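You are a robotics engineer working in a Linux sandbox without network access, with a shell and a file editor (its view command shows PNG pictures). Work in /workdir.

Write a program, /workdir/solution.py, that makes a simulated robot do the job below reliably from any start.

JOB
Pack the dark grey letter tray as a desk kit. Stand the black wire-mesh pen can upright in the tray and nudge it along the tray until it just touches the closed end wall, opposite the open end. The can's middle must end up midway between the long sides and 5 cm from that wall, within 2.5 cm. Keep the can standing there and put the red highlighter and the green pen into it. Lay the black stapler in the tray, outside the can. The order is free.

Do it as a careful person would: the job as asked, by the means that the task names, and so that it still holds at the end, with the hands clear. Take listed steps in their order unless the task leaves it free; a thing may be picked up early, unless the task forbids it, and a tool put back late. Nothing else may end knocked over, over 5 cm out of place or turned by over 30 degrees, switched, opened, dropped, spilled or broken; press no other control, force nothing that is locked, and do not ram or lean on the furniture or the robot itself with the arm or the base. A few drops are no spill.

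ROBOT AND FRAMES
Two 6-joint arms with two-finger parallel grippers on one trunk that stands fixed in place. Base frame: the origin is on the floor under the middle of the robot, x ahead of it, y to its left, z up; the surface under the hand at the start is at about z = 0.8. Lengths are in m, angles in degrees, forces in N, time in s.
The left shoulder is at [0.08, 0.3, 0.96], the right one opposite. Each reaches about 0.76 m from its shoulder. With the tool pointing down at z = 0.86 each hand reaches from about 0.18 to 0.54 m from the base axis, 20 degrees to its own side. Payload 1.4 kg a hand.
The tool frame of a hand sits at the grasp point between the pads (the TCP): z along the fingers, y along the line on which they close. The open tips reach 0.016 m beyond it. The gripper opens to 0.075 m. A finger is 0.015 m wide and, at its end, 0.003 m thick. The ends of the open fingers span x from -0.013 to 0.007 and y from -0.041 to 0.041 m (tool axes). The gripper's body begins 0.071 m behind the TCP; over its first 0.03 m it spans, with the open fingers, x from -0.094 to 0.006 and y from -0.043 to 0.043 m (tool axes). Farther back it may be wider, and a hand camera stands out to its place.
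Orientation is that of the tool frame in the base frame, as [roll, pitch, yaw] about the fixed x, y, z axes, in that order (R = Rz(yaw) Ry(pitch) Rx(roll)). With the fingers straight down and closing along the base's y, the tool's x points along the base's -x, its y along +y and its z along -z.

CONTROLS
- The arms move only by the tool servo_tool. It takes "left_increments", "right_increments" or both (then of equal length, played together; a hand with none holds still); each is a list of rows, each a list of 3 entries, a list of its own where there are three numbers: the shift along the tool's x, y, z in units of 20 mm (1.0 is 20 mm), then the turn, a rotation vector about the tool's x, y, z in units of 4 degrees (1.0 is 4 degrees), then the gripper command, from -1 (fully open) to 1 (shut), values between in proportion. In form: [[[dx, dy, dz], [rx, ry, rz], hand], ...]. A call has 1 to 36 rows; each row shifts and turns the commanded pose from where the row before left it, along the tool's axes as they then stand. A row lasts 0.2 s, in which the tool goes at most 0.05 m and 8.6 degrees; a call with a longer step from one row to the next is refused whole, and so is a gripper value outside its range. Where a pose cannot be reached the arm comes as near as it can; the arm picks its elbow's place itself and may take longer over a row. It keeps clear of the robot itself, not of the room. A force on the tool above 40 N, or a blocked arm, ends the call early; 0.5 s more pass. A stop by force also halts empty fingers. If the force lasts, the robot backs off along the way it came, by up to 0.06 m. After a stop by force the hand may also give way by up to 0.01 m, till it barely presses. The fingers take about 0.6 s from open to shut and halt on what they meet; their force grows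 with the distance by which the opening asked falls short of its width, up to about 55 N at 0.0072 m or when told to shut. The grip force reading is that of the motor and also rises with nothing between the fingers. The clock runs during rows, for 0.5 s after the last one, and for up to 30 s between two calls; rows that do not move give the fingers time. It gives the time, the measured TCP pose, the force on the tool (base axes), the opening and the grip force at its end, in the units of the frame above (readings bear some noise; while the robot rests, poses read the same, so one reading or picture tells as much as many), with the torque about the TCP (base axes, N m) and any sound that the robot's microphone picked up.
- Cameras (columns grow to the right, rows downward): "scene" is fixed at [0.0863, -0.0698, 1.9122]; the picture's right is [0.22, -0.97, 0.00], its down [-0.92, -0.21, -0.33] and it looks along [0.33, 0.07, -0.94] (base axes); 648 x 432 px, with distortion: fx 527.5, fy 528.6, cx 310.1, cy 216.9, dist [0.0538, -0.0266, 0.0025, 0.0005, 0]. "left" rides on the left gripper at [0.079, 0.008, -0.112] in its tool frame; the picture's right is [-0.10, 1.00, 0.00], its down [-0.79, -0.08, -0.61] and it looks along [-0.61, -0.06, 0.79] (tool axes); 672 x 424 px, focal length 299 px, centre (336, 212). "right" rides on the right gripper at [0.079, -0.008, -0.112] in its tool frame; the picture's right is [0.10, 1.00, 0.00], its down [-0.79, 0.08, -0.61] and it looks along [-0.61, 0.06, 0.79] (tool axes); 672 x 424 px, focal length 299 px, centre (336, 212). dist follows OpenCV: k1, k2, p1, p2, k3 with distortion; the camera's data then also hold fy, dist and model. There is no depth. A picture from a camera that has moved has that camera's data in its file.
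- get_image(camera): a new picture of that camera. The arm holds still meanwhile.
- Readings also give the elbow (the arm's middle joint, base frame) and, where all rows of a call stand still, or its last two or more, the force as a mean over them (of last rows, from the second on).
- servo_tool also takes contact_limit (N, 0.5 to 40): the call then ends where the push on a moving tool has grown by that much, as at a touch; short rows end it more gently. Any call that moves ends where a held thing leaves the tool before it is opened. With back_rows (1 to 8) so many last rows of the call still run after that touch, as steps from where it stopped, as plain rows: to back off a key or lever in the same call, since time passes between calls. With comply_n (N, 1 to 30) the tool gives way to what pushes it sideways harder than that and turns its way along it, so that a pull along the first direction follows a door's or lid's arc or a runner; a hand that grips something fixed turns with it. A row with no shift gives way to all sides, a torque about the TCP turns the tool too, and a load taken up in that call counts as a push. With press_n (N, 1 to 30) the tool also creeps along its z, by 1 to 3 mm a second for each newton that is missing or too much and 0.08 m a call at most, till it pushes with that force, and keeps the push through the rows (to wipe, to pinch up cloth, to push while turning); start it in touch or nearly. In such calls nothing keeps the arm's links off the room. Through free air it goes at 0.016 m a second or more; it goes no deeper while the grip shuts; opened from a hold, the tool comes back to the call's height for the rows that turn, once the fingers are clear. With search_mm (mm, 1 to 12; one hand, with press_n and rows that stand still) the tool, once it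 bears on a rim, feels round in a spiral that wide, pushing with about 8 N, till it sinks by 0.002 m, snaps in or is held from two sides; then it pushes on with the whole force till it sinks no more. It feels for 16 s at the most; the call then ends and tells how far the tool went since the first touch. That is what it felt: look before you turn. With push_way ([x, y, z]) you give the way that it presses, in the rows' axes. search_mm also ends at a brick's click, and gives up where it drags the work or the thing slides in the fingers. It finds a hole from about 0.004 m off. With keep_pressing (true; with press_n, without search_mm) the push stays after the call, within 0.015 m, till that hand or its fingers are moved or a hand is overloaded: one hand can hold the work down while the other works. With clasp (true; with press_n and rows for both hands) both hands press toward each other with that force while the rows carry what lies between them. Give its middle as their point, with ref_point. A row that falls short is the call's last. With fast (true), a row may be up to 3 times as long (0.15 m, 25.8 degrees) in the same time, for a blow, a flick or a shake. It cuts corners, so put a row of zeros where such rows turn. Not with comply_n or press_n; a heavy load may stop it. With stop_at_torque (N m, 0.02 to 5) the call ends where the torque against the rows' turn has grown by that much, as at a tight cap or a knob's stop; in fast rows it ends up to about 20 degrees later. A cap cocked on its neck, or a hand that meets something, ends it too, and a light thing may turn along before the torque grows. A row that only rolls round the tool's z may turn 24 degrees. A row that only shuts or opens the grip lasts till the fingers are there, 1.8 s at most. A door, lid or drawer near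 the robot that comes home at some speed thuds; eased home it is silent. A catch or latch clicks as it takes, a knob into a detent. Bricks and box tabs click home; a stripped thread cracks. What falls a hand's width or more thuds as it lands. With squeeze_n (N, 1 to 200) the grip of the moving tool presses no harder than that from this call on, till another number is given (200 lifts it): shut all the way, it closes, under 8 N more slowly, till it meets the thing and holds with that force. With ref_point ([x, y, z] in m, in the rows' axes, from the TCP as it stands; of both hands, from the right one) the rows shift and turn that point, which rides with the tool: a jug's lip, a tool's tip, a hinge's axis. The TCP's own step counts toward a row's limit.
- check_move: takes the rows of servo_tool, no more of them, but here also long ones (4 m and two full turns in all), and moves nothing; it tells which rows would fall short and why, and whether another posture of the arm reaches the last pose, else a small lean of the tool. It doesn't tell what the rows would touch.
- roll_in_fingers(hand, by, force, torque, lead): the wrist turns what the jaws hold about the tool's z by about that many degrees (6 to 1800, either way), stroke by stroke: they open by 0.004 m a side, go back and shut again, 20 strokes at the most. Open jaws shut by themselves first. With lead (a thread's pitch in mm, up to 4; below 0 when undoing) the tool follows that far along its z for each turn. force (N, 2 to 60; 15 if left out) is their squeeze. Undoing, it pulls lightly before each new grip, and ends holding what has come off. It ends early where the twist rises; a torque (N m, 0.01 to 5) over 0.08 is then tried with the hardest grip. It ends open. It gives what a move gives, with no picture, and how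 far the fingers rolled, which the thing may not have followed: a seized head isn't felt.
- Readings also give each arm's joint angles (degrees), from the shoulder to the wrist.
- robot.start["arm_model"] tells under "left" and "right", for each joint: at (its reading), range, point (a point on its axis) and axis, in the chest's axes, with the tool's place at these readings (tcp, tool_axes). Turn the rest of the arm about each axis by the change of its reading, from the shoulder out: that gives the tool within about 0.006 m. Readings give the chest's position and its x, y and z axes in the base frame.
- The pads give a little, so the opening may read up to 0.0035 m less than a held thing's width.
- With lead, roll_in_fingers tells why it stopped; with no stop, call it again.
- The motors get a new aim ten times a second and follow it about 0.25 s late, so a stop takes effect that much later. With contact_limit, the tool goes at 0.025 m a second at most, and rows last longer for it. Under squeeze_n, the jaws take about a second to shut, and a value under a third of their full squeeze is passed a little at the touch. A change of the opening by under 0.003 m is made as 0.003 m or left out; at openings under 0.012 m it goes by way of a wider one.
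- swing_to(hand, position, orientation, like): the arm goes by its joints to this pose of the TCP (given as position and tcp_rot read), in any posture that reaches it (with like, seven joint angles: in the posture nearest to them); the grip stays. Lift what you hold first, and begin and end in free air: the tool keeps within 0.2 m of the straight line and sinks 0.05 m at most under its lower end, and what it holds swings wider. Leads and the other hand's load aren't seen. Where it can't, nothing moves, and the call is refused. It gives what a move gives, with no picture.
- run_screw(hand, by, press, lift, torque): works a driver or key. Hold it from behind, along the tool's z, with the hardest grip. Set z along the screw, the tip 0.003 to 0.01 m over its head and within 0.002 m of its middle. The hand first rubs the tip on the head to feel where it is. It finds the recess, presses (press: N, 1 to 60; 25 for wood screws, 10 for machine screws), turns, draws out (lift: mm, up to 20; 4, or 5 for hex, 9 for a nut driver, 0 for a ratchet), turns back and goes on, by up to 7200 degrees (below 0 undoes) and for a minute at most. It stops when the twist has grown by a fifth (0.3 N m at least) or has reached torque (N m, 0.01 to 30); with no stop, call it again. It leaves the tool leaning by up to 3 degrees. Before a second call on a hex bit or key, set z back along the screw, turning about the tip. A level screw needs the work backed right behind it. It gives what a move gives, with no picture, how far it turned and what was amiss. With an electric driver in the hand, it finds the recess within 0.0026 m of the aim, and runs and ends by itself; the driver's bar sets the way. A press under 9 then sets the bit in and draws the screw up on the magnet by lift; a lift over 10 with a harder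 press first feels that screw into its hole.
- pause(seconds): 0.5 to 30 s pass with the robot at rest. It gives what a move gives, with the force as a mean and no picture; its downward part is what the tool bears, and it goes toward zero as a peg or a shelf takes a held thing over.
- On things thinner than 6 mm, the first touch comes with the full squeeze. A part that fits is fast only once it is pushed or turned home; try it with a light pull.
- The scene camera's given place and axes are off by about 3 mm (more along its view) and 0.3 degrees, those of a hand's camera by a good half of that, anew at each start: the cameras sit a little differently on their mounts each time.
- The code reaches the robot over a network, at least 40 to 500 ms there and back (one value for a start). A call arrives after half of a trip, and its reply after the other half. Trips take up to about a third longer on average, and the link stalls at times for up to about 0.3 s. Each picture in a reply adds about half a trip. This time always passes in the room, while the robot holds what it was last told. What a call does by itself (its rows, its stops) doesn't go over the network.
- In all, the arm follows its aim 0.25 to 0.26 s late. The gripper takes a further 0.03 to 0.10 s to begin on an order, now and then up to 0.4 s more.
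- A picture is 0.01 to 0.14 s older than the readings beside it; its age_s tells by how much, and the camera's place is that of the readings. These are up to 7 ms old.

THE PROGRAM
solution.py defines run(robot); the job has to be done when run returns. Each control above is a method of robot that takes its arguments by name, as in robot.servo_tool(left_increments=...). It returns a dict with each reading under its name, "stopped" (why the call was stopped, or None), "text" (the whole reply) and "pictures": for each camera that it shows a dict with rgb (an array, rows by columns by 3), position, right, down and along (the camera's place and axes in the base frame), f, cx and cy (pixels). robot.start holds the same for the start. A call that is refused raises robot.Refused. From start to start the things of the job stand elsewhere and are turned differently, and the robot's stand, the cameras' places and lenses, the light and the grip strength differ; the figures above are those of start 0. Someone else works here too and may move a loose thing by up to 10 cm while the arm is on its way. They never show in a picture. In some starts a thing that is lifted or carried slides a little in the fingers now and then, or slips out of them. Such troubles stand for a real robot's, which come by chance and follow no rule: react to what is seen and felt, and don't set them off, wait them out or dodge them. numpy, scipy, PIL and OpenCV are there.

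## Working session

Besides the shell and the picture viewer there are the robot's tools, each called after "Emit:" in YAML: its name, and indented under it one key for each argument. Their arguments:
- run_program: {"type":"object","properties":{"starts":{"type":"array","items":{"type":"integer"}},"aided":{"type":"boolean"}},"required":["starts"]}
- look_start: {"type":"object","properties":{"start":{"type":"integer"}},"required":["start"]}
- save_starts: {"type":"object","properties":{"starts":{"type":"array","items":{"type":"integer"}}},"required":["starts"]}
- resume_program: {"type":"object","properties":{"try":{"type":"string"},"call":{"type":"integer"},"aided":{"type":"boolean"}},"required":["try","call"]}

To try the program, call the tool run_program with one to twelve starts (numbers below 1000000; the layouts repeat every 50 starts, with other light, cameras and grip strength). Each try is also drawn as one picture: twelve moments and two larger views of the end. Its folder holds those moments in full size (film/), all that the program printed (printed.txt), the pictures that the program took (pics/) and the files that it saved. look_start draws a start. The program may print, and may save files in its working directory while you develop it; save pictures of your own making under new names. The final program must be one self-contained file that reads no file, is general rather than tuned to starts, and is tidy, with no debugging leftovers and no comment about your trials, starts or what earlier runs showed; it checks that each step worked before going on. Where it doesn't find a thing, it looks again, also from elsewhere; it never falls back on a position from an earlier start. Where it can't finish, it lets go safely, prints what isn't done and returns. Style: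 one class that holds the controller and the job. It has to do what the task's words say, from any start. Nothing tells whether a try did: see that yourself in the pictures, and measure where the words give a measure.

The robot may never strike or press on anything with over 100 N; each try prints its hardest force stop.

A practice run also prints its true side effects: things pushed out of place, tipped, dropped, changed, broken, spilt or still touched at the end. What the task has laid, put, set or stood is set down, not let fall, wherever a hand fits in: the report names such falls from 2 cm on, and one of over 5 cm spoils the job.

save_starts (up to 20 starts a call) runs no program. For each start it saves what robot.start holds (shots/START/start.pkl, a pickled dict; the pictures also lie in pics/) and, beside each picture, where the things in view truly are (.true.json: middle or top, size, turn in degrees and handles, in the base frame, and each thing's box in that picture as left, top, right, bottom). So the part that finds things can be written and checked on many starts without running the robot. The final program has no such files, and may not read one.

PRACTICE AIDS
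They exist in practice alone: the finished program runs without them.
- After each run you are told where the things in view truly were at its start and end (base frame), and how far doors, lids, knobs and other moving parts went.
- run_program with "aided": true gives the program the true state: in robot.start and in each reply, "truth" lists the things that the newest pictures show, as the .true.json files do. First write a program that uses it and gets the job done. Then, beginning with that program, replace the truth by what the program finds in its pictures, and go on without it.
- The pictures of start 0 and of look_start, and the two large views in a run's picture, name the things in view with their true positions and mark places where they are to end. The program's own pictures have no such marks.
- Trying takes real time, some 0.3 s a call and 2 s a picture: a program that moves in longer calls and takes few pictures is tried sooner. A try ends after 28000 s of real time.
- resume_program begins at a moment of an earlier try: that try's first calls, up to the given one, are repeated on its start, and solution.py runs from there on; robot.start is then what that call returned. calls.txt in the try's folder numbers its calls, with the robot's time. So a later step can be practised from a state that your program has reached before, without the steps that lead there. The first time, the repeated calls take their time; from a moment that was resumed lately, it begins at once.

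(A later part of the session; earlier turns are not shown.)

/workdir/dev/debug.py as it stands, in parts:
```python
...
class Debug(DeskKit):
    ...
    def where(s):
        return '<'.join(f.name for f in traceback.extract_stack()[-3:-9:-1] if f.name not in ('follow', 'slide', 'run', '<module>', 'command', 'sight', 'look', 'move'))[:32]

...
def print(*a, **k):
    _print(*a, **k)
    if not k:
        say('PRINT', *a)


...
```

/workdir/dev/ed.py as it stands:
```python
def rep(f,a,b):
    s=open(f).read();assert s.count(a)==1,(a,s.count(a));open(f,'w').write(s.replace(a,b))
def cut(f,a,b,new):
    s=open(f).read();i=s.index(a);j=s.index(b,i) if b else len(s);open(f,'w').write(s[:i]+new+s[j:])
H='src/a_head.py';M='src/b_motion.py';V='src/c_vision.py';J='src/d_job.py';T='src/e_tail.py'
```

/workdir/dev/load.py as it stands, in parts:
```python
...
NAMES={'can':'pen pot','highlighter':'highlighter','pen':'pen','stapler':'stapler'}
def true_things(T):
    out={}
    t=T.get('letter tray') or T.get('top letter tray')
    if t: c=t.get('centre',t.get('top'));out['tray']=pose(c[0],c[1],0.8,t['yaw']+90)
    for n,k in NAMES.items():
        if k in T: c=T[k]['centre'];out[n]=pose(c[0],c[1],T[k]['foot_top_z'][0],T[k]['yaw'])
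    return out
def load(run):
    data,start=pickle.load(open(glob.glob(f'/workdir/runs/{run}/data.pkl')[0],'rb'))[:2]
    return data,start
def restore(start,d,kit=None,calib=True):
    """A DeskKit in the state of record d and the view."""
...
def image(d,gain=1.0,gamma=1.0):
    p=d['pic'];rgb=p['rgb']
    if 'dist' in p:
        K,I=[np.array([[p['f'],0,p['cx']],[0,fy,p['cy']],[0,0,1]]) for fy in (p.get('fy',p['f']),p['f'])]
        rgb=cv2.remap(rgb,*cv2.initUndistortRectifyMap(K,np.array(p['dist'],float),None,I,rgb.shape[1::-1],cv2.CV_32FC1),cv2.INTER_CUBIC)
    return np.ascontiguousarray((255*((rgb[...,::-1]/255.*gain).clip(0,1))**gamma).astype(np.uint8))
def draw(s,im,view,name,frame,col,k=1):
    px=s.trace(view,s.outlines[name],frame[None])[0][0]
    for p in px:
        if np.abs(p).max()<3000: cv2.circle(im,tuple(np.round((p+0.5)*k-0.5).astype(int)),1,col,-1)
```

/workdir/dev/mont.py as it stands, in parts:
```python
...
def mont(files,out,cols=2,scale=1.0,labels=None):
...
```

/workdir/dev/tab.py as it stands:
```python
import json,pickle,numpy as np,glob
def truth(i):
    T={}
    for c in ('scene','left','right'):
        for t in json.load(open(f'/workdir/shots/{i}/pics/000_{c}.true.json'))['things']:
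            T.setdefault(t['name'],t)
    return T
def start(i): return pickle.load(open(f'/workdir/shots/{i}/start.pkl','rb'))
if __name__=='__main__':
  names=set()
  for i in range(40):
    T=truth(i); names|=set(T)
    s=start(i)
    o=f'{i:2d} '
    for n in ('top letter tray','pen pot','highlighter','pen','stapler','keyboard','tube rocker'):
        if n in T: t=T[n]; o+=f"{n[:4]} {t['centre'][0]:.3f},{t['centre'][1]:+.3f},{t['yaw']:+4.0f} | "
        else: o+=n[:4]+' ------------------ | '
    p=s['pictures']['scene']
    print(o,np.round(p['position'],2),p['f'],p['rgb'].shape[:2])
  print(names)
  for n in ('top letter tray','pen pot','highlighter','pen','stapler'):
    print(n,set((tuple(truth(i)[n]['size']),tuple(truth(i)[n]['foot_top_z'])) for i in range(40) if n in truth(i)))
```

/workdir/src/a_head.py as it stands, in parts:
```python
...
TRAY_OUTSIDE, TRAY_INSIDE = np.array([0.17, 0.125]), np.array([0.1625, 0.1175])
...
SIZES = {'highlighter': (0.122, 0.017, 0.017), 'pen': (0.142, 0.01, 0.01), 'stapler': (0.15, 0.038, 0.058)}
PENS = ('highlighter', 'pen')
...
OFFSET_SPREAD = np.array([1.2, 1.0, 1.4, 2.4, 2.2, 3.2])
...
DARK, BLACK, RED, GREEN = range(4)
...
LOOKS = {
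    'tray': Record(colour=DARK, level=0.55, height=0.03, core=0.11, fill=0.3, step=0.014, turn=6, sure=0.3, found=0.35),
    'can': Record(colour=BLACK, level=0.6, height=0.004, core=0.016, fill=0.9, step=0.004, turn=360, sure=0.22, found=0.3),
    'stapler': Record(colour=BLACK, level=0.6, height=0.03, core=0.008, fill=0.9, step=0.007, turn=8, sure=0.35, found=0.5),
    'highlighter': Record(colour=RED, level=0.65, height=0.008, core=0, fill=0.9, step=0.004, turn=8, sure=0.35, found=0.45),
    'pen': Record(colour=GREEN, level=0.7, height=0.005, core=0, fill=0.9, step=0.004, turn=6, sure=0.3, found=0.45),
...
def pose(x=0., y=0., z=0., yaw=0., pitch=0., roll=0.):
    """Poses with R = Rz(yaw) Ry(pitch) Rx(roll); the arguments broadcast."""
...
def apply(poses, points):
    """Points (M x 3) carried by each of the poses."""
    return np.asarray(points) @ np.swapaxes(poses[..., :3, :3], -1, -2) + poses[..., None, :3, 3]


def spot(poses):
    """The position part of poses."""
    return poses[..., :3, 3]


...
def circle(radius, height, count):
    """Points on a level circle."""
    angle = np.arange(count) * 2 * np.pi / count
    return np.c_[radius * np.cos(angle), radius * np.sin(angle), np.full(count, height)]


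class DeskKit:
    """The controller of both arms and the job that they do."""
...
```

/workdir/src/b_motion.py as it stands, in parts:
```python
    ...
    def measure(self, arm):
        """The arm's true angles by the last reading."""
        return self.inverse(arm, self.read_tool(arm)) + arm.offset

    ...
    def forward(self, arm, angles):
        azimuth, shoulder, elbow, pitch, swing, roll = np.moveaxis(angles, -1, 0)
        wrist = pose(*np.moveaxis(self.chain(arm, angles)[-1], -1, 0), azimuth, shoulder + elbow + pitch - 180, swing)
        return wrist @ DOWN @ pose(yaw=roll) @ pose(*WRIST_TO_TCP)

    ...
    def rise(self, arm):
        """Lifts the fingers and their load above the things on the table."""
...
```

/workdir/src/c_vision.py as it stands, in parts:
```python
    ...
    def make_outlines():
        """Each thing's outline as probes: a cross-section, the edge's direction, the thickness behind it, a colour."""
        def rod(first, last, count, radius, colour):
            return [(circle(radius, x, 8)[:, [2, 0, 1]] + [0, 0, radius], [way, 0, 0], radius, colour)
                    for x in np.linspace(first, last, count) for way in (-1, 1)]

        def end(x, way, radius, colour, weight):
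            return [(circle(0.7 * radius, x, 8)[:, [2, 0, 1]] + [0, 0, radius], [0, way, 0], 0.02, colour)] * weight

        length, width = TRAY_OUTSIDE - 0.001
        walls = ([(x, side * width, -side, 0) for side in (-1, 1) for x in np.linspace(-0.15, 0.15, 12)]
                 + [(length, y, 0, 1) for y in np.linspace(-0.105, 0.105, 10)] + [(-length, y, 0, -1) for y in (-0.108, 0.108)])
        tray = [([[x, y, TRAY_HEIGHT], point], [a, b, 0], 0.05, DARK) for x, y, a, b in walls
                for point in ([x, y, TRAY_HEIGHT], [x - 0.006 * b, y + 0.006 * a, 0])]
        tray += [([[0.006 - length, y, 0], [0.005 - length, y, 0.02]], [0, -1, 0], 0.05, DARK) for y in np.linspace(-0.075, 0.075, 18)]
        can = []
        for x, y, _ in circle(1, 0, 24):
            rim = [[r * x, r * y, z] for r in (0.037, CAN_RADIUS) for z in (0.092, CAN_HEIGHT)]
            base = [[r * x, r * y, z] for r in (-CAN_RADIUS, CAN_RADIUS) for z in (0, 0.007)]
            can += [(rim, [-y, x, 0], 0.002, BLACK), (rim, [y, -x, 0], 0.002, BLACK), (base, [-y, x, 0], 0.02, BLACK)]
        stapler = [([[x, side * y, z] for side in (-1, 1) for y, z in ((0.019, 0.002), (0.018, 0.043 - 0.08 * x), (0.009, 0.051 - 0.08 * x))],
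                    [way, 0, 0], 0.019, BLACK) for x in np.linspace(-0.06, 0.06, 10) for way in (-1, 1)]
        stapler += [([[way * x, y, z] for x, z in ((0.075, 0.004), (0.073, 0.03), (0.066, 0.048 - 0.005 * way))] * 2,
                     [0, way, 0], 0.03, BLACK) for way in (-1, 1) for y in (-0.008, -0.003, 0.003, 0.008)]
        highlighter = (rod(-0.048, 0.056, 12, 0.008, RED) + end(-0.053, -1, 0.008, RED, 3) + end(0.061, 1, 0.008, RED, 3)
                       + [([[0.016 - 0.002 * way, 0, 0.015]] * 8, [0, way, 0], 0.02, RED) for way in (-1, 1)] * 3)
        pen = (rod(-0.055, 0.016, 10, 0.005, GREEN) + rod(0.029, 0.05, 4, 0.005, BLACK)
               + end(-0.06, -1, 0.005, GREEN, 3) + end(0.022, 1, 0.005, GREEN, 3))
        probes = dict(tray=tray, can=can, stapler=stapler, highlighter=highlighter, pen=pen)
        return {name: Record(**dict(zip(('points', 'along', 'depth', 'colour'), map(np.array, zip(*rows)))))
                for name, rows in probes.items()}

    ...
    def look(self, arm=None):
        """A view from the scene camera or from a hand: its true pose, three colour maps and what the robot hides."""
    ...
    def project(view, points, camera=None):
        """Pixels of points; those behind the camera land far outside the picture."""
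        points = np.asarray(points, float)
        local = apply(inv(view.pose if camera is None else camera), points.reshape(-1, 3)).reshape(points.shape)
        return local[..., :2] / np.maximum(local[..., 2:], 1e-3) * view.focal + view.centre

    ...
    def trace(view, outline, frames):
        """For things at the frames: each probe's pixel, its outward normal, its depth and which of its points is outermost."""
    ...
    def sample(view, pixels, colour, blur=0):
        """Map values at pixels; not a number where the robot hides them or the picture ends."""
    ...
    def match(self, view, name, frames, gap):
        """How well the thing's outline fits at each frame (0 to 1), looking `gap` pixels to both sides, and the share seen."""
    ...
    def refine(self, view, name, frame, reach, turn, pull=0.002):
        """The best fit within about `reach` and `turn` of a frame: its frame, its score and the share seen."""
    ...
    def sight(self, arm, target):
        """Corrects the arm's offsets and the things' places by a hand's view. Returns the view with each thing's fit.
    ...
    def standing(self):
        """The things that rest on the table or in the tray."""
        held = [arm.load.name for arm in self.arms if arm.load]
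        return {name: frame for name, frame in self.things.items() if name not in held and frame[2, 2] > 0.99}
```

View /workdir/v/m.png

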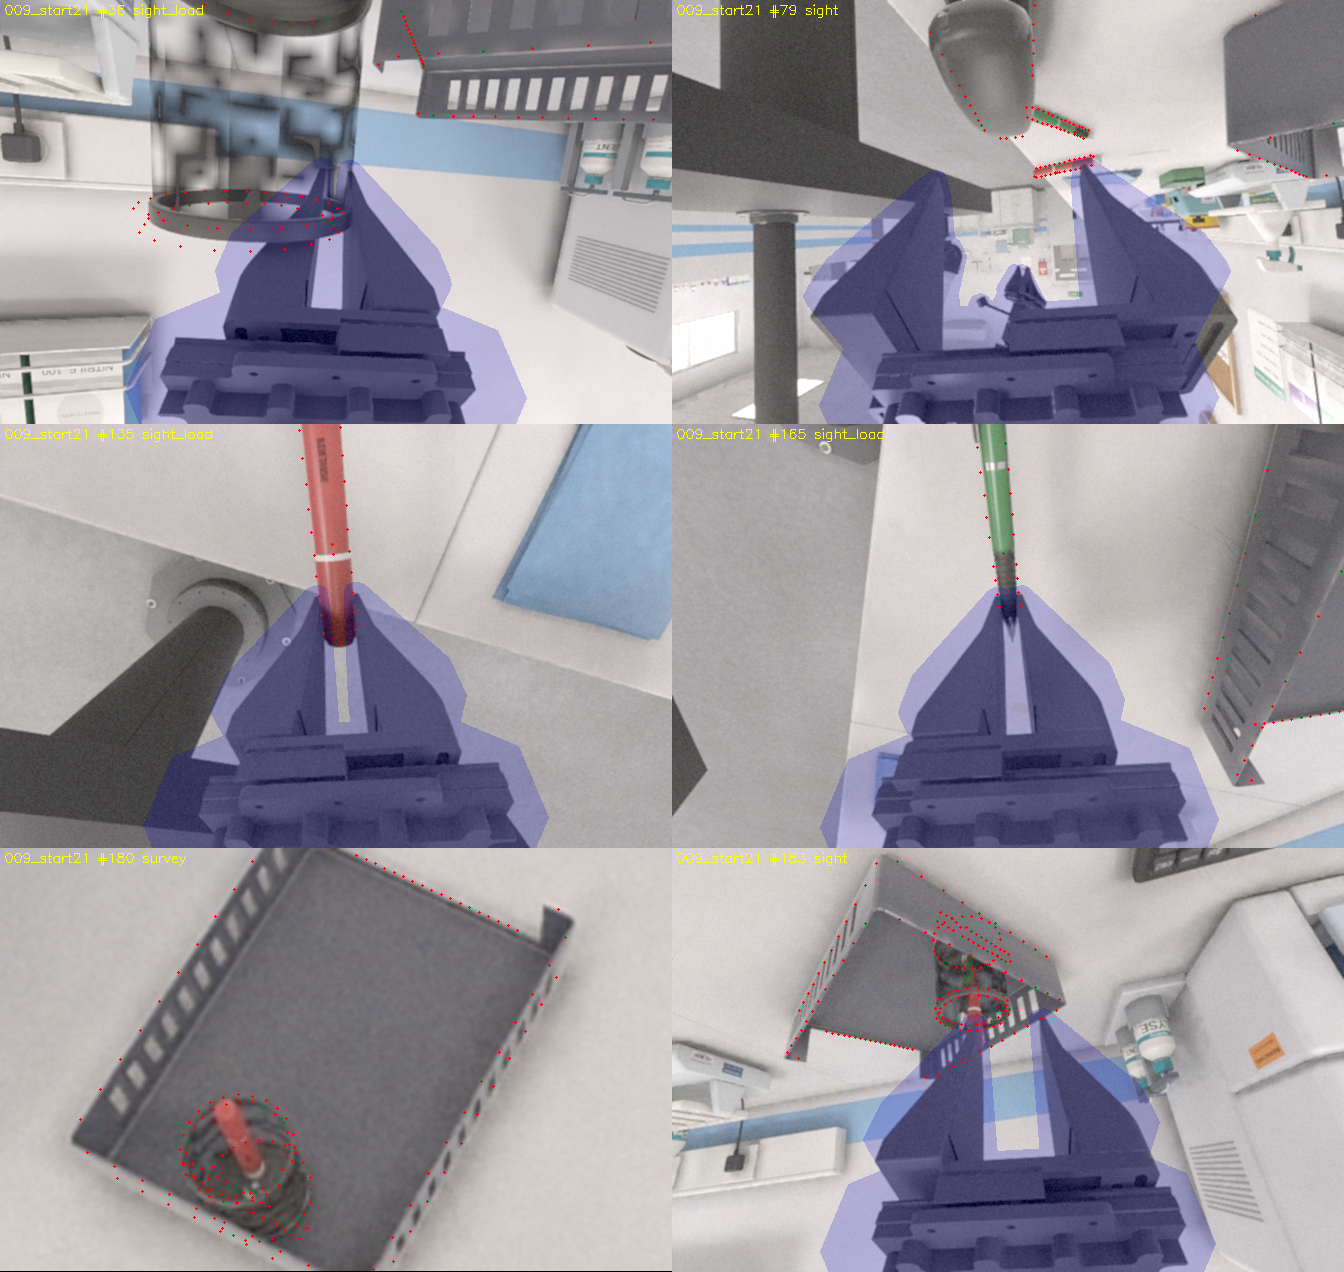

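```bash
cd /workdir && export OMP_NUM_THREADS=1 OPENBLAS_NUM_THREADS=1; cat > dev/s7.py <<'E'
from load import *
X,Y,Z=np.arange(-0.085,0.0851,0.001),np.arange(-0.03,0.0301,0.001),np.arange(0,0.07,0.001)
P=np.stack(np.meshgrid(X,Y,Z,indexing='ij'),-1)
out=np.zeros(P.shape[:3]);n=np.zeros(P.shape[:3]);prof={p:[] for p in PENS};k=0
for f in sorted(glob.glob('runs/009*/data.pkl')):
    run=f.split('/')[1];data,start=load(run);s=None
    for d in data:
        if d['tag']!='sight': continue
        s,arm,v=restore(start,d,s);T=true_things(d['truth']);B=dict(s.things)
        names=[m for m in ('stapler',)+PENS if m in s.standing() and m in T and abs(T[m][2,3]-0.8)<0.002 and s.match(v,m,B[m][None],2)[1]>0.5 and norm(spot(B[m])-spot(v.pose))<0.45]
        if not names: continue
        s.look=lambda a:v;s.sight(arm,'tray');del s.look
        for m in names:
            if m not in v.fits: continue
            F=s.things[m]
            if F[:3,0]@T[m][:3,0]<0: F=F@pose(yaw=180)
            if m=='stapler':
                val=s.sample(v,s.project(v,apply(F,P.reshape(-1,3))).reshape(len(X),-1,2),DARK).reshape(out.shape)
                out+=val>0.62;n+=np.isfinite(val);k+=1
            else:
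                r=SIZES[m][1]/2;xs=np.arange(-0.075,0.0751,0.0025);ts=np.linspace(-0.016,0.016,65)
                c=apply(F,np.c_[xs,0*xs,0*xs+r]);side=np.cross(F[:3,0],c-spot(v.pose));side/=norm(side,axis=1)[:,None]
                px=s.project(v,c[:,None]+ts[:,None]*side[:,None])
                val=s.sample(v,px,LOOKS[m].colour);lo=np.min(val,1,keepdims=True);hi=0.95
                w=np.clip((hi-0.03-val)/(hi-0.03-np.median(np.sort(val,1)[:,:12],1)[:,None]+1e-3),0,1)
                w=(val<(lo+hi)/2).sum(1)*0.5/2.;w=np.where(np.isfinite(val).all(1)&(lo[:,0]<0.75),w,np.nan)
                if norm(spot(F)-spot(v.pose))<0.25: prof[m].append(w)
pickle.dump((out,n,prof),open('v/hull.pkl','wb'));print(k)
import warnings;warnings.simplefilter('ignore')
for m in PENS: print(m,len(prof[m]),' '.join('%.0f:%.1f'%(x*1e3,w) for x,w in zip(xs,np.nanmedian(prof[m],0)) if w==w))
H=out/np.maximum(n,1)<0.1
for i in range(5,len(X),8):
    sec=H[i];print('%+4.0f'%(X[i]*1e3),' '.join('%2.0f'%(sec[:,j].sum()/2) for j in range(0,len(Z),4)))
E
python3 dev/s7.py
```

```text
16
highlighter 8 -57:3.9 -55:6.2 -52:7.2 -50:7.5 -47:7.5 -45:7.6 -42:7.5 -40:7.5 -37:7.5 -35:7.5 -32:7.5 -30:7.5 -27:7.5 -25:7.8 -22:7.8 -20:7.6 -17:7.6 -15:7.6 -12:7.5 -10:7.6 -7:7.6 -5:7.6 -2:7.6 0:7.6 3:7.8 5:7.8 8:7.8 10:7.8 13:7.8 15:7.4 18:6.8 20:8.1 23:8.0 25:8.0 28:8.1 30:8.1 33:8.1 35:8.0 38:8.2 40:8.1 43:8.1 45:8.2 48:8.1 50:8.1 53:8.1 55:8.1 58:7.6 60:6.5
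pen 13 -62:2.5 -60:3.8 -57:4.1 -55:4.2 -52:4.5 -50:4.5 -47:4.5 -45:4.5 -42:4.5 -40:4.5 -37:4.5 -35:4.5 -32:4.2 -30:4.5 -27:4.5 -25:4.5 -22:4.5 -20:4.5 -17:4.8 -15:4.8 -12:4.0 -10:3.5 -7:4.8 -5:4.8 -2:4.8 0:4.8 3:4.8 5:4.8 8:4.8 10:4.8 13:4.8 15:4.8 18:4.8 20:4.8 23:4.0
 -80  0  0  0  2  8  9  4  7  6  5  3  3  0  0  0  0  0  4
 -72  0 14 16 14  8  4  8  8  7  2  0  0  0  4  6  8 10  8
 -64 16 16  8  4  3  8  0  1  1  2  8 10 12 12 12 12 10 10
 -56  8 11 14  5  2  0  0  5 11  6 12 14 16 14 14 11 11  7
 -48  6  4  4  4 10 12 13 10 12 13 15 16 16 16 14 12 10  8
 -40 10 16 16 16 16 11  6 14 15 15 16 16 16 14 14 13  5  5
 -32 19 20 20 20 16 11 14 16 16 16 16 16 15 14 14 13 10  4
 -24 20 20 18 14 18 16 16 17 16 16 16 16 15 14 14 12 10  0
 -16 20 20 18 18 19 18 18 17 18 16 16 16 15 14 14 11 10  0
  -8 20 20 19 20 20 18 18 17 16 16 16 16 16 16 14 10  0  0
  +0 18 20 20 20 20 20 19 16 16 16 16 16 16 16 14  7  0  0
  +8 20 20 20 20 20 20 18 17 16 16 16 16 17 14 11  0  0  0
 +16 20 20 20 20 20 19 18 18 16 17 17 18 16 14  0  0  0  0
 +24 20 20 20 20 19 18 18 17 18 18 18 17 14 10  0  0  0  0
 +32 20 20 20 20 19 19 18 18 18 18 18 16 13  0  0  0  0  0
 +40 20 20 20 20 19 19 18 18 18 18 16 14  5  0  0  0  0  0
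 +48 20 20 20 20 19 19 18 16 17 16 15 11  0  0  0  0  0  0
 +56 19 19 19 18 18 16 16 16 16 16 14  0  0  0  0  0  0  0
 +64 19 19 18 16 16 16 16 16 16 15 10  0  0  0  0  0  0  0
 +72 18 17 15 16 15 16 14 13 12 10  0  0  0  0  0  0  0  0
 +80 15 15 15 15 16 15 15 13  2  0  0  0  0  0  0  0  0  0
```

```bash
cd /workdir && export OMP_NUM_THREADS=1 OPENBLAS_NUM_THREADS=1; cat > dev/s8.py <<'E'
from load import *
ims=[];lab=[];keep=[]
for f in sorted(glob.glob('runs/00[789]*/data.pkl')):
    run=f.split('/')[1];data,start=load(run);s=None;last=None
    for d in data:
        if d['cam']=='scene' or d['tag']=='sight_load': continue
        T=true_things(d['truth'])
        if 'stapler' not in T or T['stapler'][2,3]>0.805 or any(a['load'] for a in d['arms']): continue
        s,arm,v=restore(start,d,s)
        if last is not None and norm(last-v.angles)<15: continue
        F=T['stapler']
        if s.match(v,'stapler',F[None],2)[1]<0.6 or norm(spot(F)-spot(v.pose))>0.4: continue
        last=v.angles
        s.things={n:fr for n,fr in T.items() if n!='stapler' and (n=='tray' or d['truth'][NAMES[n]].get('tilt',0)<5)}
        arm.doubt=np.diag(OFFSET_SPREAD**2)/2
        s.look=lambda a:v;s.sight(arm,'tray');del s.look
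        if not any(x.sure and x.seen>0.25 for n,x in v.fits.items()): continue
        im=image(d,1,0.6);px=s.project(v,apply(F,s.outlines['stapler'].points.reshape(-1,3)));c=((px.min(0)+px.max(0))/2).astype(int);h=int(np.ptp(px,axis=0).max()/2)+20
        im=cv2.copyMakeBorder(im,600,600,600,600,0)[c[1]+600-h:c[1]+600+h,c[0]+600-h:c[0]+600+h];k=330/(2*h)
        if im.shape[0]!=2*h or im.shape[1]!=2*h: continue
        keep.append((run,v,F,d['pic']['rgb']))
        im=cv2.resize(im,(330,330),interpolation=cv2.INTER_CUBIC);old=v.centre;v.centre=v.centre-c+h
        draw(s,im,v,'stapler',F,(0,0,255),k);v.centre=old;ims.append(im);lab.append(f"{run[2:]} #{d['call']}")
        t=d['truth']
mont(ims[:20],'v/m.png',4,1.0,lab);print(len(ims),t['stapler'],t.get('stapler arm'))
pickle.dump(keep,open('v/stap.pkl','wb'))
E
python3 dev/s8.py
```

```text
22 {'name': 'stapler', 'centre': [0.325, 0.183, 0.816], 'size': [0.15, 0.038, 0.032], 'yaw': 60.0, 'tilt': 0, 'foot_top_z': [0.8, 0.832]} {'name': 'stapler arm', 'centre': [0.326, 0.184, 0.841], 'handles': [[0.305, 0.148, 0.856]], 'moves': 'turns', 'axis': [0.87, -0.5, 0.0], 'pivot': [0.355, 0.234, 0.824], 'now': -0.0, 'shut_open': [0.0, 9.0]}
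```

View /workdir/v/m.png

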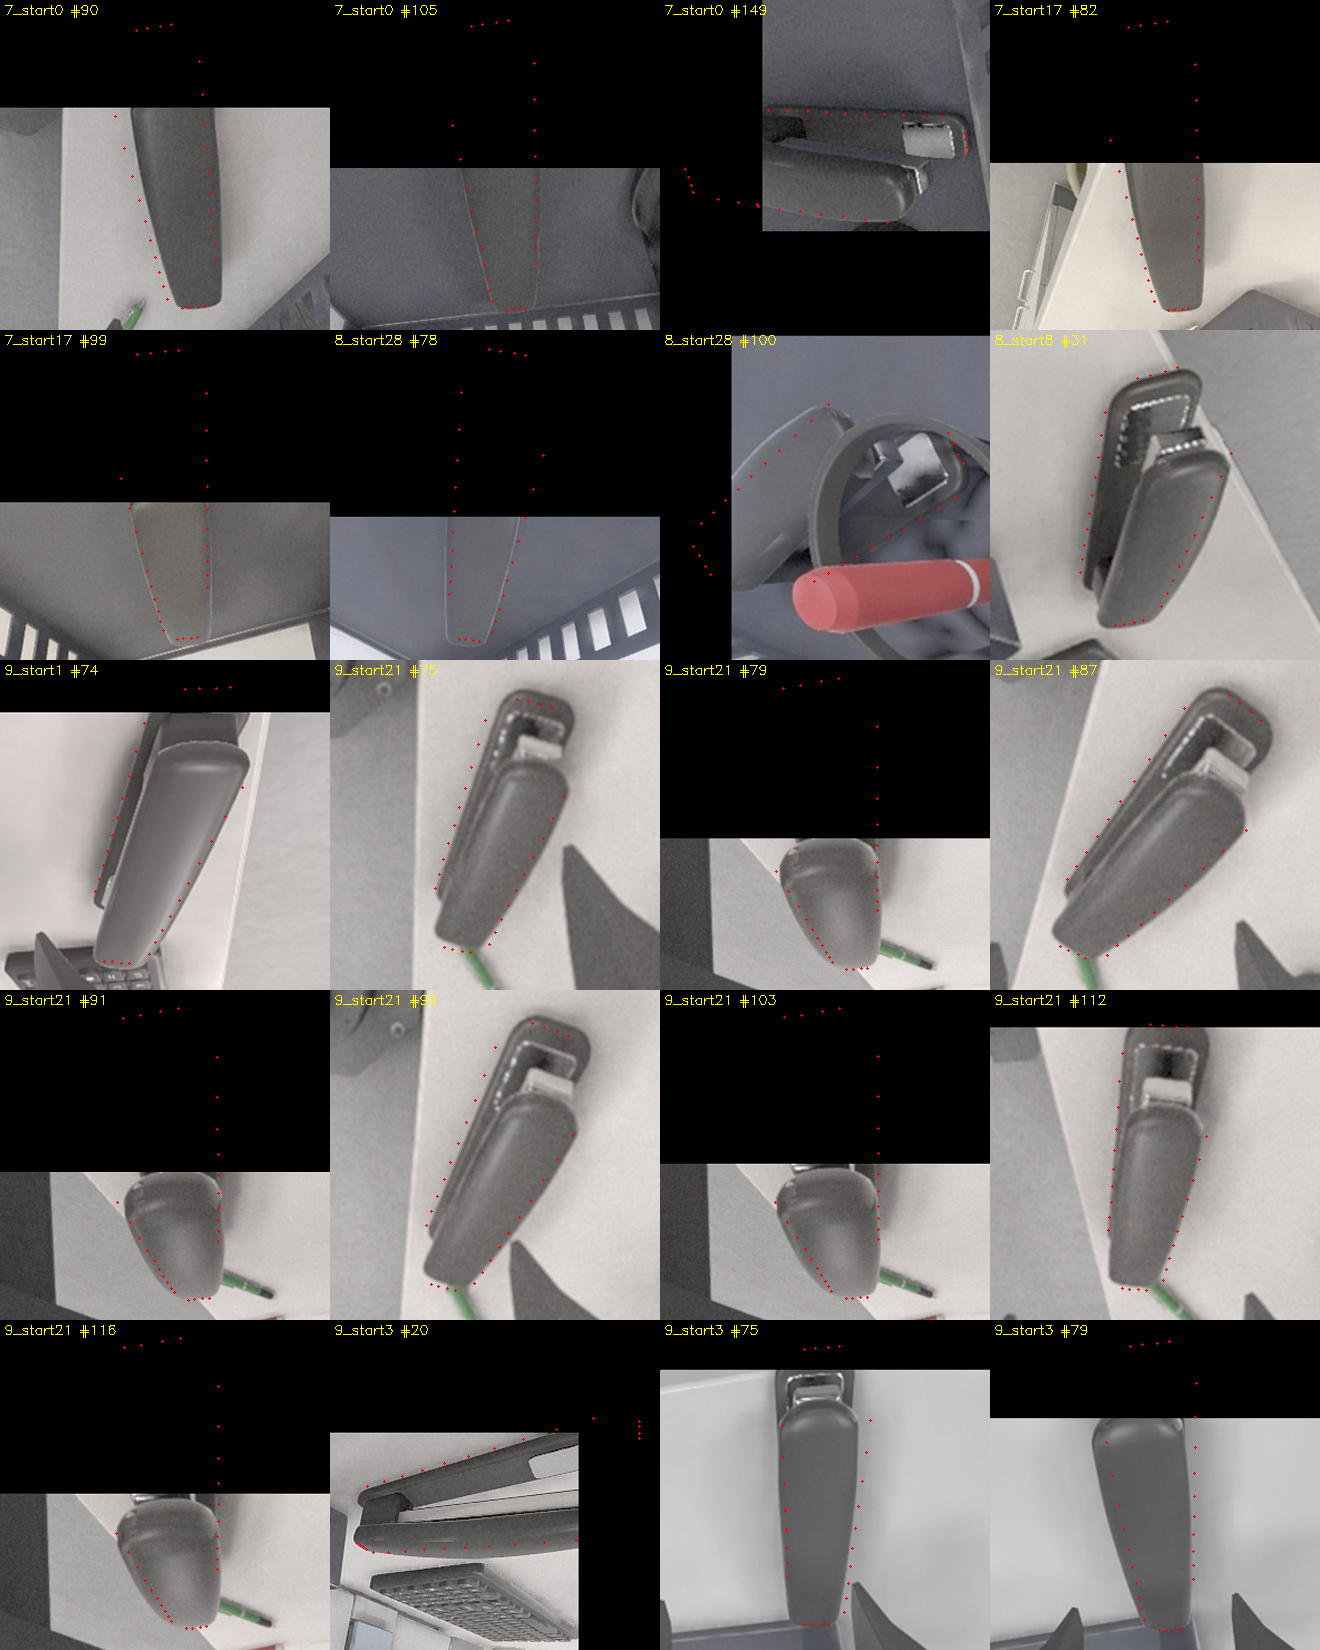

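```bash
cd /workdir && grep -h '  load #' runs/009_start{1,3,8}/log.txt | cut -c1-160; grep -v '^    #\|  load #' runs/009_start8/log.txt | grep -n 'PRINT' -B3 | cut -c1-220 | head -40
```

```text
  load #35 can 0.59/0.5 change [-6 -0 1] [-1. -1. -2.] before held-err [8 -3 -3] tilt 2/2 after held-err [14 -3 1] tilt 3/2
  load #41 can 0.62/0.5 change [-6 0 -0] [ 2. -1.  1.] before held-err [4 -1 -0] tilt 6/6 after held-err [6 1 5] tilt 6/6
  load #84 stapler 0.46/0.6 change [-2 -0 2] [ 1. -2. -1.] before held-err [-9 6 -2] tilt 1/2 after held-err [-7 9 -2] tilt 2/2
  load #90 stapler 0.58/0.6 change [-2 -1 -0] [ 3. -4.  0.] before held-err [-2 -6 1] tilt 2/2 after held-err [-0 -10 5] tilt 7/2
  load #113 highlighter 0.80/0.6 change [1 -0 -3] [ 0. -0.  1.] before held-err [-4 -2 -2] tilt 3/3 after held-err [-5 -1 0] tilt 3/3
  load #119 highlighter 0.75/0.6 change [-1 0 -3] [-0. -1.  1.] before held-err [0 -1 -1] tilt 89/87 after held-err [-2 -2 1] tilt 90/87
  load #143 pen 0.83/0.6 change [-0 0 7] [0. 7. 0.] before held-err [-3 2 4] tilt 6/6 after held-err [-3 3 4] tilt 5/6
  load #149 pen 0.80/0.6 change [-0 -0 3] [ 0. -8. -1.] before held-err [-7 -1 1] tilt 90/91 after held-err [3 -7 4] tilt 99/91
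  load #37 can 0.68/0.5 change [-6 -2 6] [  0. -10.  -0.] before held-err [-11 5 2] tilt 4/13 after held-err [1 -3 4] tilt 14/13
  load #43 can 0.56/0.5 change [-4 -1 3] [  7. -10.   2.] before held-err [-11 -3 3] tilt 0/9 after held-err [5 -6 4] tilt 10/9
  load #85 stapler 0.69/0.5 change [1 0 6] [-1. 15. -2.] before held-err [-0 -2 -2] tilt 2/2 after held-err [-6 -2 -9] tilt 17/2
  load #91 stapler 0.69/0.5 change [3 0 2] [-1. 12. -1.] before held-err [-0 -3 -2] tilt 5/5 after held-err [-7 -1 -6] tilt 7/5
  load #114 highlighter 0.82/0.6 change [1 -2 6] [ 1. -1. -1.] before held-err [-2 3 1] tilt 0/19 after held-err [-1 -2 -4] tilt 1/19
  load #120 highlighter 0.77/0.7 change [2 -1 8] [ 1. -0. -1.] before held-err [-3 -7 8] tilt 95/94 after held-err [3 -12 4] tilt 94/94
  load #144 pen 0.82/0.5 change [2 -2 1] [ 1. -4. -1.] before held-err [-1 -2 5] tilt 0/0 after held-err [-4 -1 1] tilt 4/0
  load #150 pen 0.66/0.6 change [2 -1 7] [ 0.  1. -2.] before held-err [-2 -2 6] tilt 88/88 after held-err [2 -8 4] tilt 87/88
  load #42 can 0.80/0.7 change [7 -1 4] [ 3. -0.  2.] before held-err [5 2 3] tilt 14/14 after held-err [2 -3 -4] tilt 15/14
  load #48 can 0.82/0.7 change [8 -1 8] [ 2. -3.  3.] before held-err [5 -3 12] tilt 1/2 after held-err [3 -6 1] tilt 3/2
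  load #71 can 0.77/0.6 change [3 1 4] [ 1. -2.  3.] before held-err [1 -4 4] tilt 1/1 after held-err [4 -5 -0] tilt 2/1
  load #77 can 0.76/0.6 change [2 0 4] [-0. -4. -1.] before held-err [-1 1 3] tilt 6/7 after held-err [2 0 -1] tilt 10/7
  load #119 stapler 0.50/0.5 change [2 -1 4] [1. 6. 2.] before held-err [0 -0 0] tilt 1/5 after held-err [0 -3 -4] tilt 6/5
  load #125 stapler 0.56/0.6 change [5 1 6] [-1. 14. -0.] before held-err [2 -10 -0] tilt 3/3 after held-err [-5 -5 -8] tilt 11/3
  load #148 highlighter 0.79/0.6 change [-2 0 -1] [ 0. -3. -0.] before held-err [3 1 -3] tilt 0/20 after held-err [3 -1 -2] tilt 3/20
  load #154 highlighter 0.80/0.6 change [1 -0 1] [ 0. -3. -1.] before held-err [0 -2 6] tilt 0/18 after held-err [0 -3 5] tilt 3/18
  load #179 highlighter 0.83/0.8 change [-3 -0 4] [  0. -11.   0.] before held-err [-2 -5 4] tilt 3/16 after held-err [-4 -8 -11] tilt 12/16
  load #186 highlighter 0.85/0.8 change [-2 1 4] [ -0. -12.  -0.] before held-err [-6 -2 0] tilt 94/96 after held-err [8 -2 4] tilt 106/96
  load #211 pen 0.82/0.6 change [-3 -0 2] [ 1. -5. -0.] before held-err [1 3 -2] tilt 1/1 after held-err [5 1 -10] tilt 6/1
  load #217 pen 0.84/0.5 change [-0 0 1] [-0. -4.  0.] before held-err [-7 -3 6] tilt 0/1 after held-err [-7 -2 2] tilt 4/1
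  load #243 pen 0.86/0.6 change [0 -1 2] [ 1. -0. -2.] before held-err [0 -6 5] tilt 3/22 after held-err [-3 -6 2] tilt 2/22
  load #249 pen 0.78/0.6 change [0 -1 2] [ 0.  1. -2.] before held-err [-0 4 3] tilt 78/83 after held-err [0 2 3] tilt 77/83
7-PLAN can right 1.6 stand [401 -59 800]
8-  MOVED #25 pen pot [585 -255 849] by [60 25 0] yaw 53.0 54.0 tilt 0
9-  sight #26 r show<approach<pick [ 8 57 24 80 -7 11] off [-0.1 -1.   1.5 -3.2 -1.  -3.6] jump [2 -6 -0] tra 0.34/0.3[2 -5]+0 *can 0.08/0.9[-60 -26]
10:PRINT Trouble: the right hand does not see the can where it was
--
67-  MOVED #192 highlighter [731 146 871] by [-21 2 -6] yaw 169.0 173.0 tilt 116
68-  released highlighter [710 148 865] yaw 173.0 tilt 116 foot 0.806
69-SURVEY #195 tra 0.57[-0 -5]+1 | can 0.42[-1 -4] | sta 0.85[-2 -3]+1 | hig 0.46[7 4]-25 | pen 0.64[1 0]+1 ['can', 'nudge', 'stapler'] can in tray [123 -3 6] true [124 -3 4]
70:PRINT Trouble: found no way to move the highlighter
71-SURVEY #196 tra 0.57[-0 -5]+1 | can 0.43[-1 -4] | sta 0.85[-3 -3]+1 | hig 0.45[7 4]-26 | pen 0.65[1 0]+1 ['can', 'nudge', 'stapler'] can in tray [123 -3 6] true [124 -3 4]
72:PRINT Trouble: found no way to move the highlighter
--
91-  MOVED #255 pen [735 151 878] by [-9 -4 -12] yaw -140.0 -140.0 tilt 70
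92-  released pen [726 147 866] yaw -140.0 tilt 70 foot 0.803
93-SURVEY #256  ['can', 'nudge', 'pen', 'stapler'] can in tray [123 -3 7] true [124 -3 4]
94:PRINT Trouble: no clear way for the left arm
95-SURVEY #258 tra 0.58[-0 -5]+1 | can 0.35[-1 -4] | sta 0.83[-2 -3]+1 | hig 1.00[23 -20]-106(in can) | pen 0.47[-1 15]+16 ['can', 'highlighter', 'nudge', 'stapler'] can in tray [123 -3 7] true [124 -3 4]
96:PRINT Trouble: found no way to move the pen
97-SURVEY #259 tra 0.59[-1 -5]+1 | can 0.36[-1 -4] | sta 0.83[-2 -3]+1 | hig 1.00[2 -14]-101(in can) | pen 0.48[-1 15]+16 ['can', 'highlighter', 'nudge', 'stapler'] can in tray [123 -3 7] true [124 -3 4]
98:PRINT Trouble: found no way to move the pen
99-SURVEY #260 tra 0.58[-0 -5]+0 | can 0.37[-1 -2] | sta 0.85[-2 -3]+1 | hig 1.00[-7 -14]-93(in can) | pen 0.46[-1 15]+15 ['can', 'highlighter', 'nudge', 'stapler'] can in tray [124 -2 7] true [124 -3 4]
100-  sight #263 l show<inspect<inspect [-15  15  89  29   5   1] off [ 1.8  3.4 -4.5  5.7 -3.7 -0.2] jump [-3 4 -5] tra 0.70/0.5[-0 -3]+0 *can 0.65/1.0[-1 -3] sta 0.62/0.4[-2 -5]+1 pen 0.07/1.0[-1 15]+15
101-INSPECT [123 -4 7]
102:PRINT Not done: pen
```

```bash
cd /workdir && export OMP_NUM_THREADS=1 OPENBLAS_NUM_THREADS=1; cat > dev/s9.py <<'E'
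from load import *
from tab import truth,start
keep=[(v,F) for _,v,F,_ in pickle.load(open('v/stap.pkl','rb'))]
for i in range(40):
    st=start(i);s=DeskKit(Record(start=st,get_image=lambda camera:st));T=true_things(truth(i))
    if 'stapler' not in T: continue
    v=s.look();f=s.refine(v,'stapler',T['stapler'],0.005,2)
    if f.seen>0.7 and f.score>0.6: keep.append((v,f.frame))
    for arm in s.arms[:1]:
        v=s.look(arm)
        if s.match(v,'stapler',T['stapler'][None],2)[1]>0.8:
            s.things=dict(T);s.look=lambda a:v;s.sight(arm,'stapler');del s.look
            if v.fits['stapler'].score>0.4: keep.append((v,s.things['stapler']))
print(len(keep))
def model(p):
    p=p/1e3;rows=[]
    for x in np.linspace(-0.06,0.06,12):
        u=x/0.06;b=np.array([1,u,u*u]);top=p[0:3]@b;w=p[3:6]@b
        for way in (-1,1): rows.append(([[x,side*y,z] for side in(-1,1) for y,z in((p[6],0.002),(w,top-p[7]),(w-p[8],top-p[9]),(0.004,top))],[way,0,0],0.019,BLACK))
    for way,q in((-1,p[10:15]),(1,p[15:20])):
        for y in(-0.008,-0.003,0.003,0.008): rows.append(([[way*x,y,z] for x,z in((q[0],0.002),(q[1],q[2]),(q[3],q[4]),(q[3],q[4]))]*2,[0,way,0],0.03,BLACK))
    return Record(**dict(zip(('points','along','depth','colour'),map(np.array,zip(*rows)))))
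p0=np.array([55,-6,-3,17.5,0,-1.5,19,12,4,4, 75,72,45,64,55, 75,73,30,66,42.]);sd=np.array([3,2,2,1,1,1,1,3,2,2]+[2,3,4,3,4]*2)
p=p0.copy();N=np.zeros((len(keep),4));sc=np.array([0.002,0.002,0.001,1])
steps=np.arange(-6,6.1,0.5)
for it in range(4):
    o=model(p);E=[]
    for (v,F),n in zip(keep,N):
        px,nm,dp,_=[a[0] for a in s.trace(v,o,(F@pose(*n*sc))[None])]
        k=max(1,0.0006*v.focal/np.median(dp))
        prof=s.sample(v,px[:,None]+k*steps[:,None]*nm[:,None],o.colour[:,None]);rise=prof[:,4:]-prof[:,:-4]
        good=np.isfinite(rise).all(1)&(np.nan_to_num(rise).max(1)>0.12);w=np.maximum(rise[good]-0.6*rise[good].max(1,keepdims=True),0)
        E.append((good,nm[good],(px*nm).sum(1)[good]+k*w@steps[2:-2]/w.sum(1),dp[good]/v.focal*1e3))
    def res(o,j,n):
        v,F=keep[j];good,nm,found,mmpp=E[j]
        px=s.project(v,apply(F@pose(*n*sc),o.points[good]));m=((px*nm[:,None]).sum(-1).max(1)-found)*mmpp
        return m/(1+m**2)**0.35/np.maximum(mmpp,0.8)
    for r in range(2):
        o=model(p)
        N=np.array([least_squares(lambda n:np.r_[n,res(o,j,n)],N[j]).x for j in range(len(keep))])
        def f(p):
            o=model(p);return np.concatenate([(p-p0)/sd]+[res(o,j,N[j]) for j in range(len(keep))])
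        r=least_squares(f,p,diff_step=None,x_scale=sd,max_nfev=8);p=r.x
    print(p.round(1),np.sqrt(np.mean(r.fun**2)),flush=True)
for name,o in(('old',s.outlines['stapler']),('new',model(p))):
    s.outlines['stapler']=o;print(name,np.array([s.refine(v,'stapler',F,0.002,1).score for v,F in keep]).round(2))
E
python3 dev/s9.py
```

```text
64
[58.5 -6.6 -4.9 17.5  0.1 -1.4 19.4 12.2  2.1  7.4 75.2 71.2 45.6 64.4 54.4 74.8 73.1 29.4 66.3 42.1] 0.4835430014970919
[57.7 -7.6 -4.9 17.8  0.4 -1.3 19.5 11.4  2.2  6.9 75.4 71.1 45.1 64.4 54.6 74.8 72.9 30.3 66.9 41.9] 0.48876025343390433
[57.8 -7.7 -5.  17.9  0.5 -1.3 19.5 11.2  2.3  7.  75.4 70.8 45.5 64.4 54.8 74.8 72.8 31.2 67.1 42. ] 0.5000514395338478
[57.8 -7.5 -4.9 17.9  0.5 -1.3 19.6 10.8  2.5  6.8 75.5 69.9 47.3 64.6 54.7 74.8 72.7 31.8 67.2 42. ] 0.5066510668719052
old [0.72 0.47 0.59 0.7  0.44 0.47 0.39 0.63 0.38 0.66 0.29 0.64 0.29 0.62 0.3  0.66 0.29 0.61 0.69 0.55 0.57 0.47 0.88 0.75 0.73 0.7  0.77 0.64 0.82 0.76 0.82 0.76 0.82 0.87 0.85 0.91 0.73 0.8  0.89
 0.68 0.87 0.56 0.92 0.82 0.87 0.67 0.71 0.82 0.67 0.88 0.75 0.67 0.88 0.83 0.68 0.86 0.74 0.79 0.72 0.75 0.8  0.6  0.74 0.57]
new [0.83 0.53 0.62 0.78 0.56 0.4  0.45 0.78 0.53 0.63 0.33 0.7  0.37 0.61 0.34 0.6  0.36 0.75 0.73 0.66 0.7  0.49 0.9  0.75 0.89 0.87 0.79 0.76 0.84 0.7  0.85 0.75 0.8  0.88 0.84 0.92 0.72 0.8  0.91
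 0.87 0.88 0.67 0.93 0.94 0.87 0.79 0.91 0.82 0.68 0.89 0.71 0.88 0.9  0.83 0.87 0.86 0.74 0.84 0.71 0.9  0.86 0.76 0.73 0.67]
```

```bash
cd /workdir && export OMP_NUM_THREADS=1 OPENBLAS_NUM_THREADS=1; python3 - <<'E'
import sys;sys.path.insert(0,'dev')
from ed import *
cut(V,"        def rod(","        length, width = TRAY_OUTSIDE",'''        def section(x, radius, height):
            return circle(radius, x, 20)[:, [2, 0, 1]] + [0, 0, height]

        def rod(first, last, count, radius, colour):
            return [(section(x, radius, radius), [way, 0, 0], radius, colour)
                    for x in np.linspace(first, last, count) for way in (-1, 1)]

        def ends(first, last, radius, height, colour):
            return [(section(x, radius, height), [0, way, 0], 0.02, colour) for x, way in ((first, -1), (last, 1))] * 3

''')
cut(V,"        stapler = [([[x, side * y, z]","        probes = dict(",'''        stapler = []
        for x in np.linspace(-0.06, 0.06, 12):
            top, half = 0.0578 - 0.125 * x - 1.36 * x ** 2, 0.018 - 0.36 * x ** 2
            cut = ((0.0195, 0.002), (half, top - 0.011), (half - 0.0025, top - 0.007), (0.004, top))
            stapler += [([[x, side * y, z] for side in (-1, 1) for y, z in cut], [way, 0, 0], 0.019, BLACK) for way in (-1, 1)]
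        for way, cut in ((-1, ((0.0755, 0.002), (0.07, 0.047), (0.0646, 0.055))), (1, ((0.075, 0.002), (0.073, 0.032), (0.067, 0.042)))):
            stapler += [(np.resize([[way * x, y, z] for x, z in cut], (8, 3)), [0, way, 0], 0.03, BLACK)
                        for y in (-0.008, -0.003, 0.003, 0.008)]
        highlighter = (rod(-0.048, 0.01, 9, 0.008, RED) + rod(0.023, 0.054, 5, 0.0085, RED)
                       + ends(-0.053, 0.061, 0.0056, 0.008, RED) + ends(0.018, 0.014, 0, 0.015, RED))
        pen = (rod(-0.052, -0.016, 6, 0.0048, GREEN) + rod(-0.006, 0.018, 5, 0.005, GREEN) + rod(0.029, 0.05, 4, 0.005, BLACK)
               + ends(-0.06, 0.022, 0.0035, 0.005, GREEN))
''')
E
cat > dev/s10.py <<'E'
from load import *
import warnings;warnings.simplefilter('ignore')
R={(m,k):[] for m in PENS for k in('table','hand')}
for f in sorted(glob.glob('runs/009*/data.pkl')):
    run=f.split('/')[1];data,start=load(run);s=None
    for d in data:
        if d['tag'] not in('sight','sight_load'): continue
        s,arm,v=restore(start,d,s);T=true_things(d['truth']);todo=[]
        if d['tag']=='sight_load':
            h=d['held']
            if h['name'] in PENS: todo=[(h['name'],'hand',s.refine(v,h['name'],s.forward(arm,s.measure(arm))@inv(h['grasp']),0.001,0.7).frame)]
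        else:
            names=[m for m in PENS if m in s.standing() and m in T and abs(T[m][2,3]-0.8)<0.002 and s.match(v,m,s.things[m][None],2)[1]>0.5 and norm(spot(s.things[m])-spot(v.pose))<0.25]
            if names:
                s.look=lambda a:v;s.sight(arm,'tray');del s.look
                todo=[(m,'table',s.things[m]) for m in names]
        for m,k,F in todo:
            o=s.outlines[m];px,nm,dp,_=[a[0] for a in s.trace(v,o,F[None])];steps=np.arange(-7,7.1,0.5)
            prof=s.sample(v,px[:,None]+steps[:,None]*nm[:,None],o.colour[:,None]);rise=prof[:,4:]-prof[:,:-4]
            good=np.isfinite(rise).all(1)&(np.nan_to_num(rise).max(1)>0.1);w=np.maximum(rise-0.6*rise.max(1,keepdims=True),0)
            e=np.where(good,w@steps[2:-2]/w.sum(1)*dp/v.focal*1e3,np.nan);R[m,k].append(e)
for (m,k),e in R.items():
    e=np.array(e);o=s.outlines[m];n=int((o.along[:,0]!=0).sum());x=o.points[:,0,0]*1e3
    print(m,k,len(e),' '.join('%.0f:%+.2f'%(a,b) for a,b in zip(x[:n:2],np.nanmedian((e[:,:n:2]+e[:,1:n:2])/2,0))),'| ends',' '.join('%.0f:%+.2f'%(a,b) for a,b in zip(x[n:],np.nanmedian(e[:,n:],0))))
E
python3 dev/s10.py
```

```text
highlighter table 8 -48:-0.35 -41:-0.30 -34:-0.25 -26:-0.23 -19:-0.19 -12:-0.18 -4:-0.17 3:-0.17 10:-0.17 23:-0.29 31:-0.23 38:-0.25 46:-0.27 54:-0.35 | ends -53:+1.01 61:-0.67 -53:+1.01 61:-0.67 -53:+1.01 61:-0.67 18:-0.12 14:+1.09 18:-0.12 14:+1.09 18:-0.12 14:+1.09
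highlighter hand 10 -48:+nan -41:+nan -34:-0.64 -26:-0.57 -19:-0.46 -12:-0.48 -4:-0.49 3:-0.48 10:-0.48 23:-0.48 31:-0.51 38:-0.13 46:-0.13 54:-0.13 | ends -53:+2.10 61:-1.74 -53:+2.10 61:-1.74 -53:+2.10 61:-1.74 18:+0.00 14:+0.93 18:+0.00 14:+0.93 18:+0.00 14:+0.93
pen table 13 -52:-0.42 -45:-0.37 -38:-0.31 -30:-0.31 -23:-0.37 -16:-0.03 -6:-0.23 0:-0.21 6:-0.22 12:-0.22 18:-0.24 29:+0.12 36:+0.01 43:+0.06 50:-0.48 | ends -60:+0.29 22:+0.27 -60:+0.29 22:+0.27 -60:+0.29 22:+0.27
pen hand 10 -52:+nan -45:+nan -38:-0.44 -30:-0.42 -23:-0.39 -16:-0.23 -6:-0.42 0:-0.42 6:-0.44 12:-0.42 18:-0.46 29:-0.71 36:-0.88 43:+nan 50:+nan | ends -60:-0.23 22:+0.56 -60:-0.23 22:+0.56 -60:-0.23 22:+0.56
```

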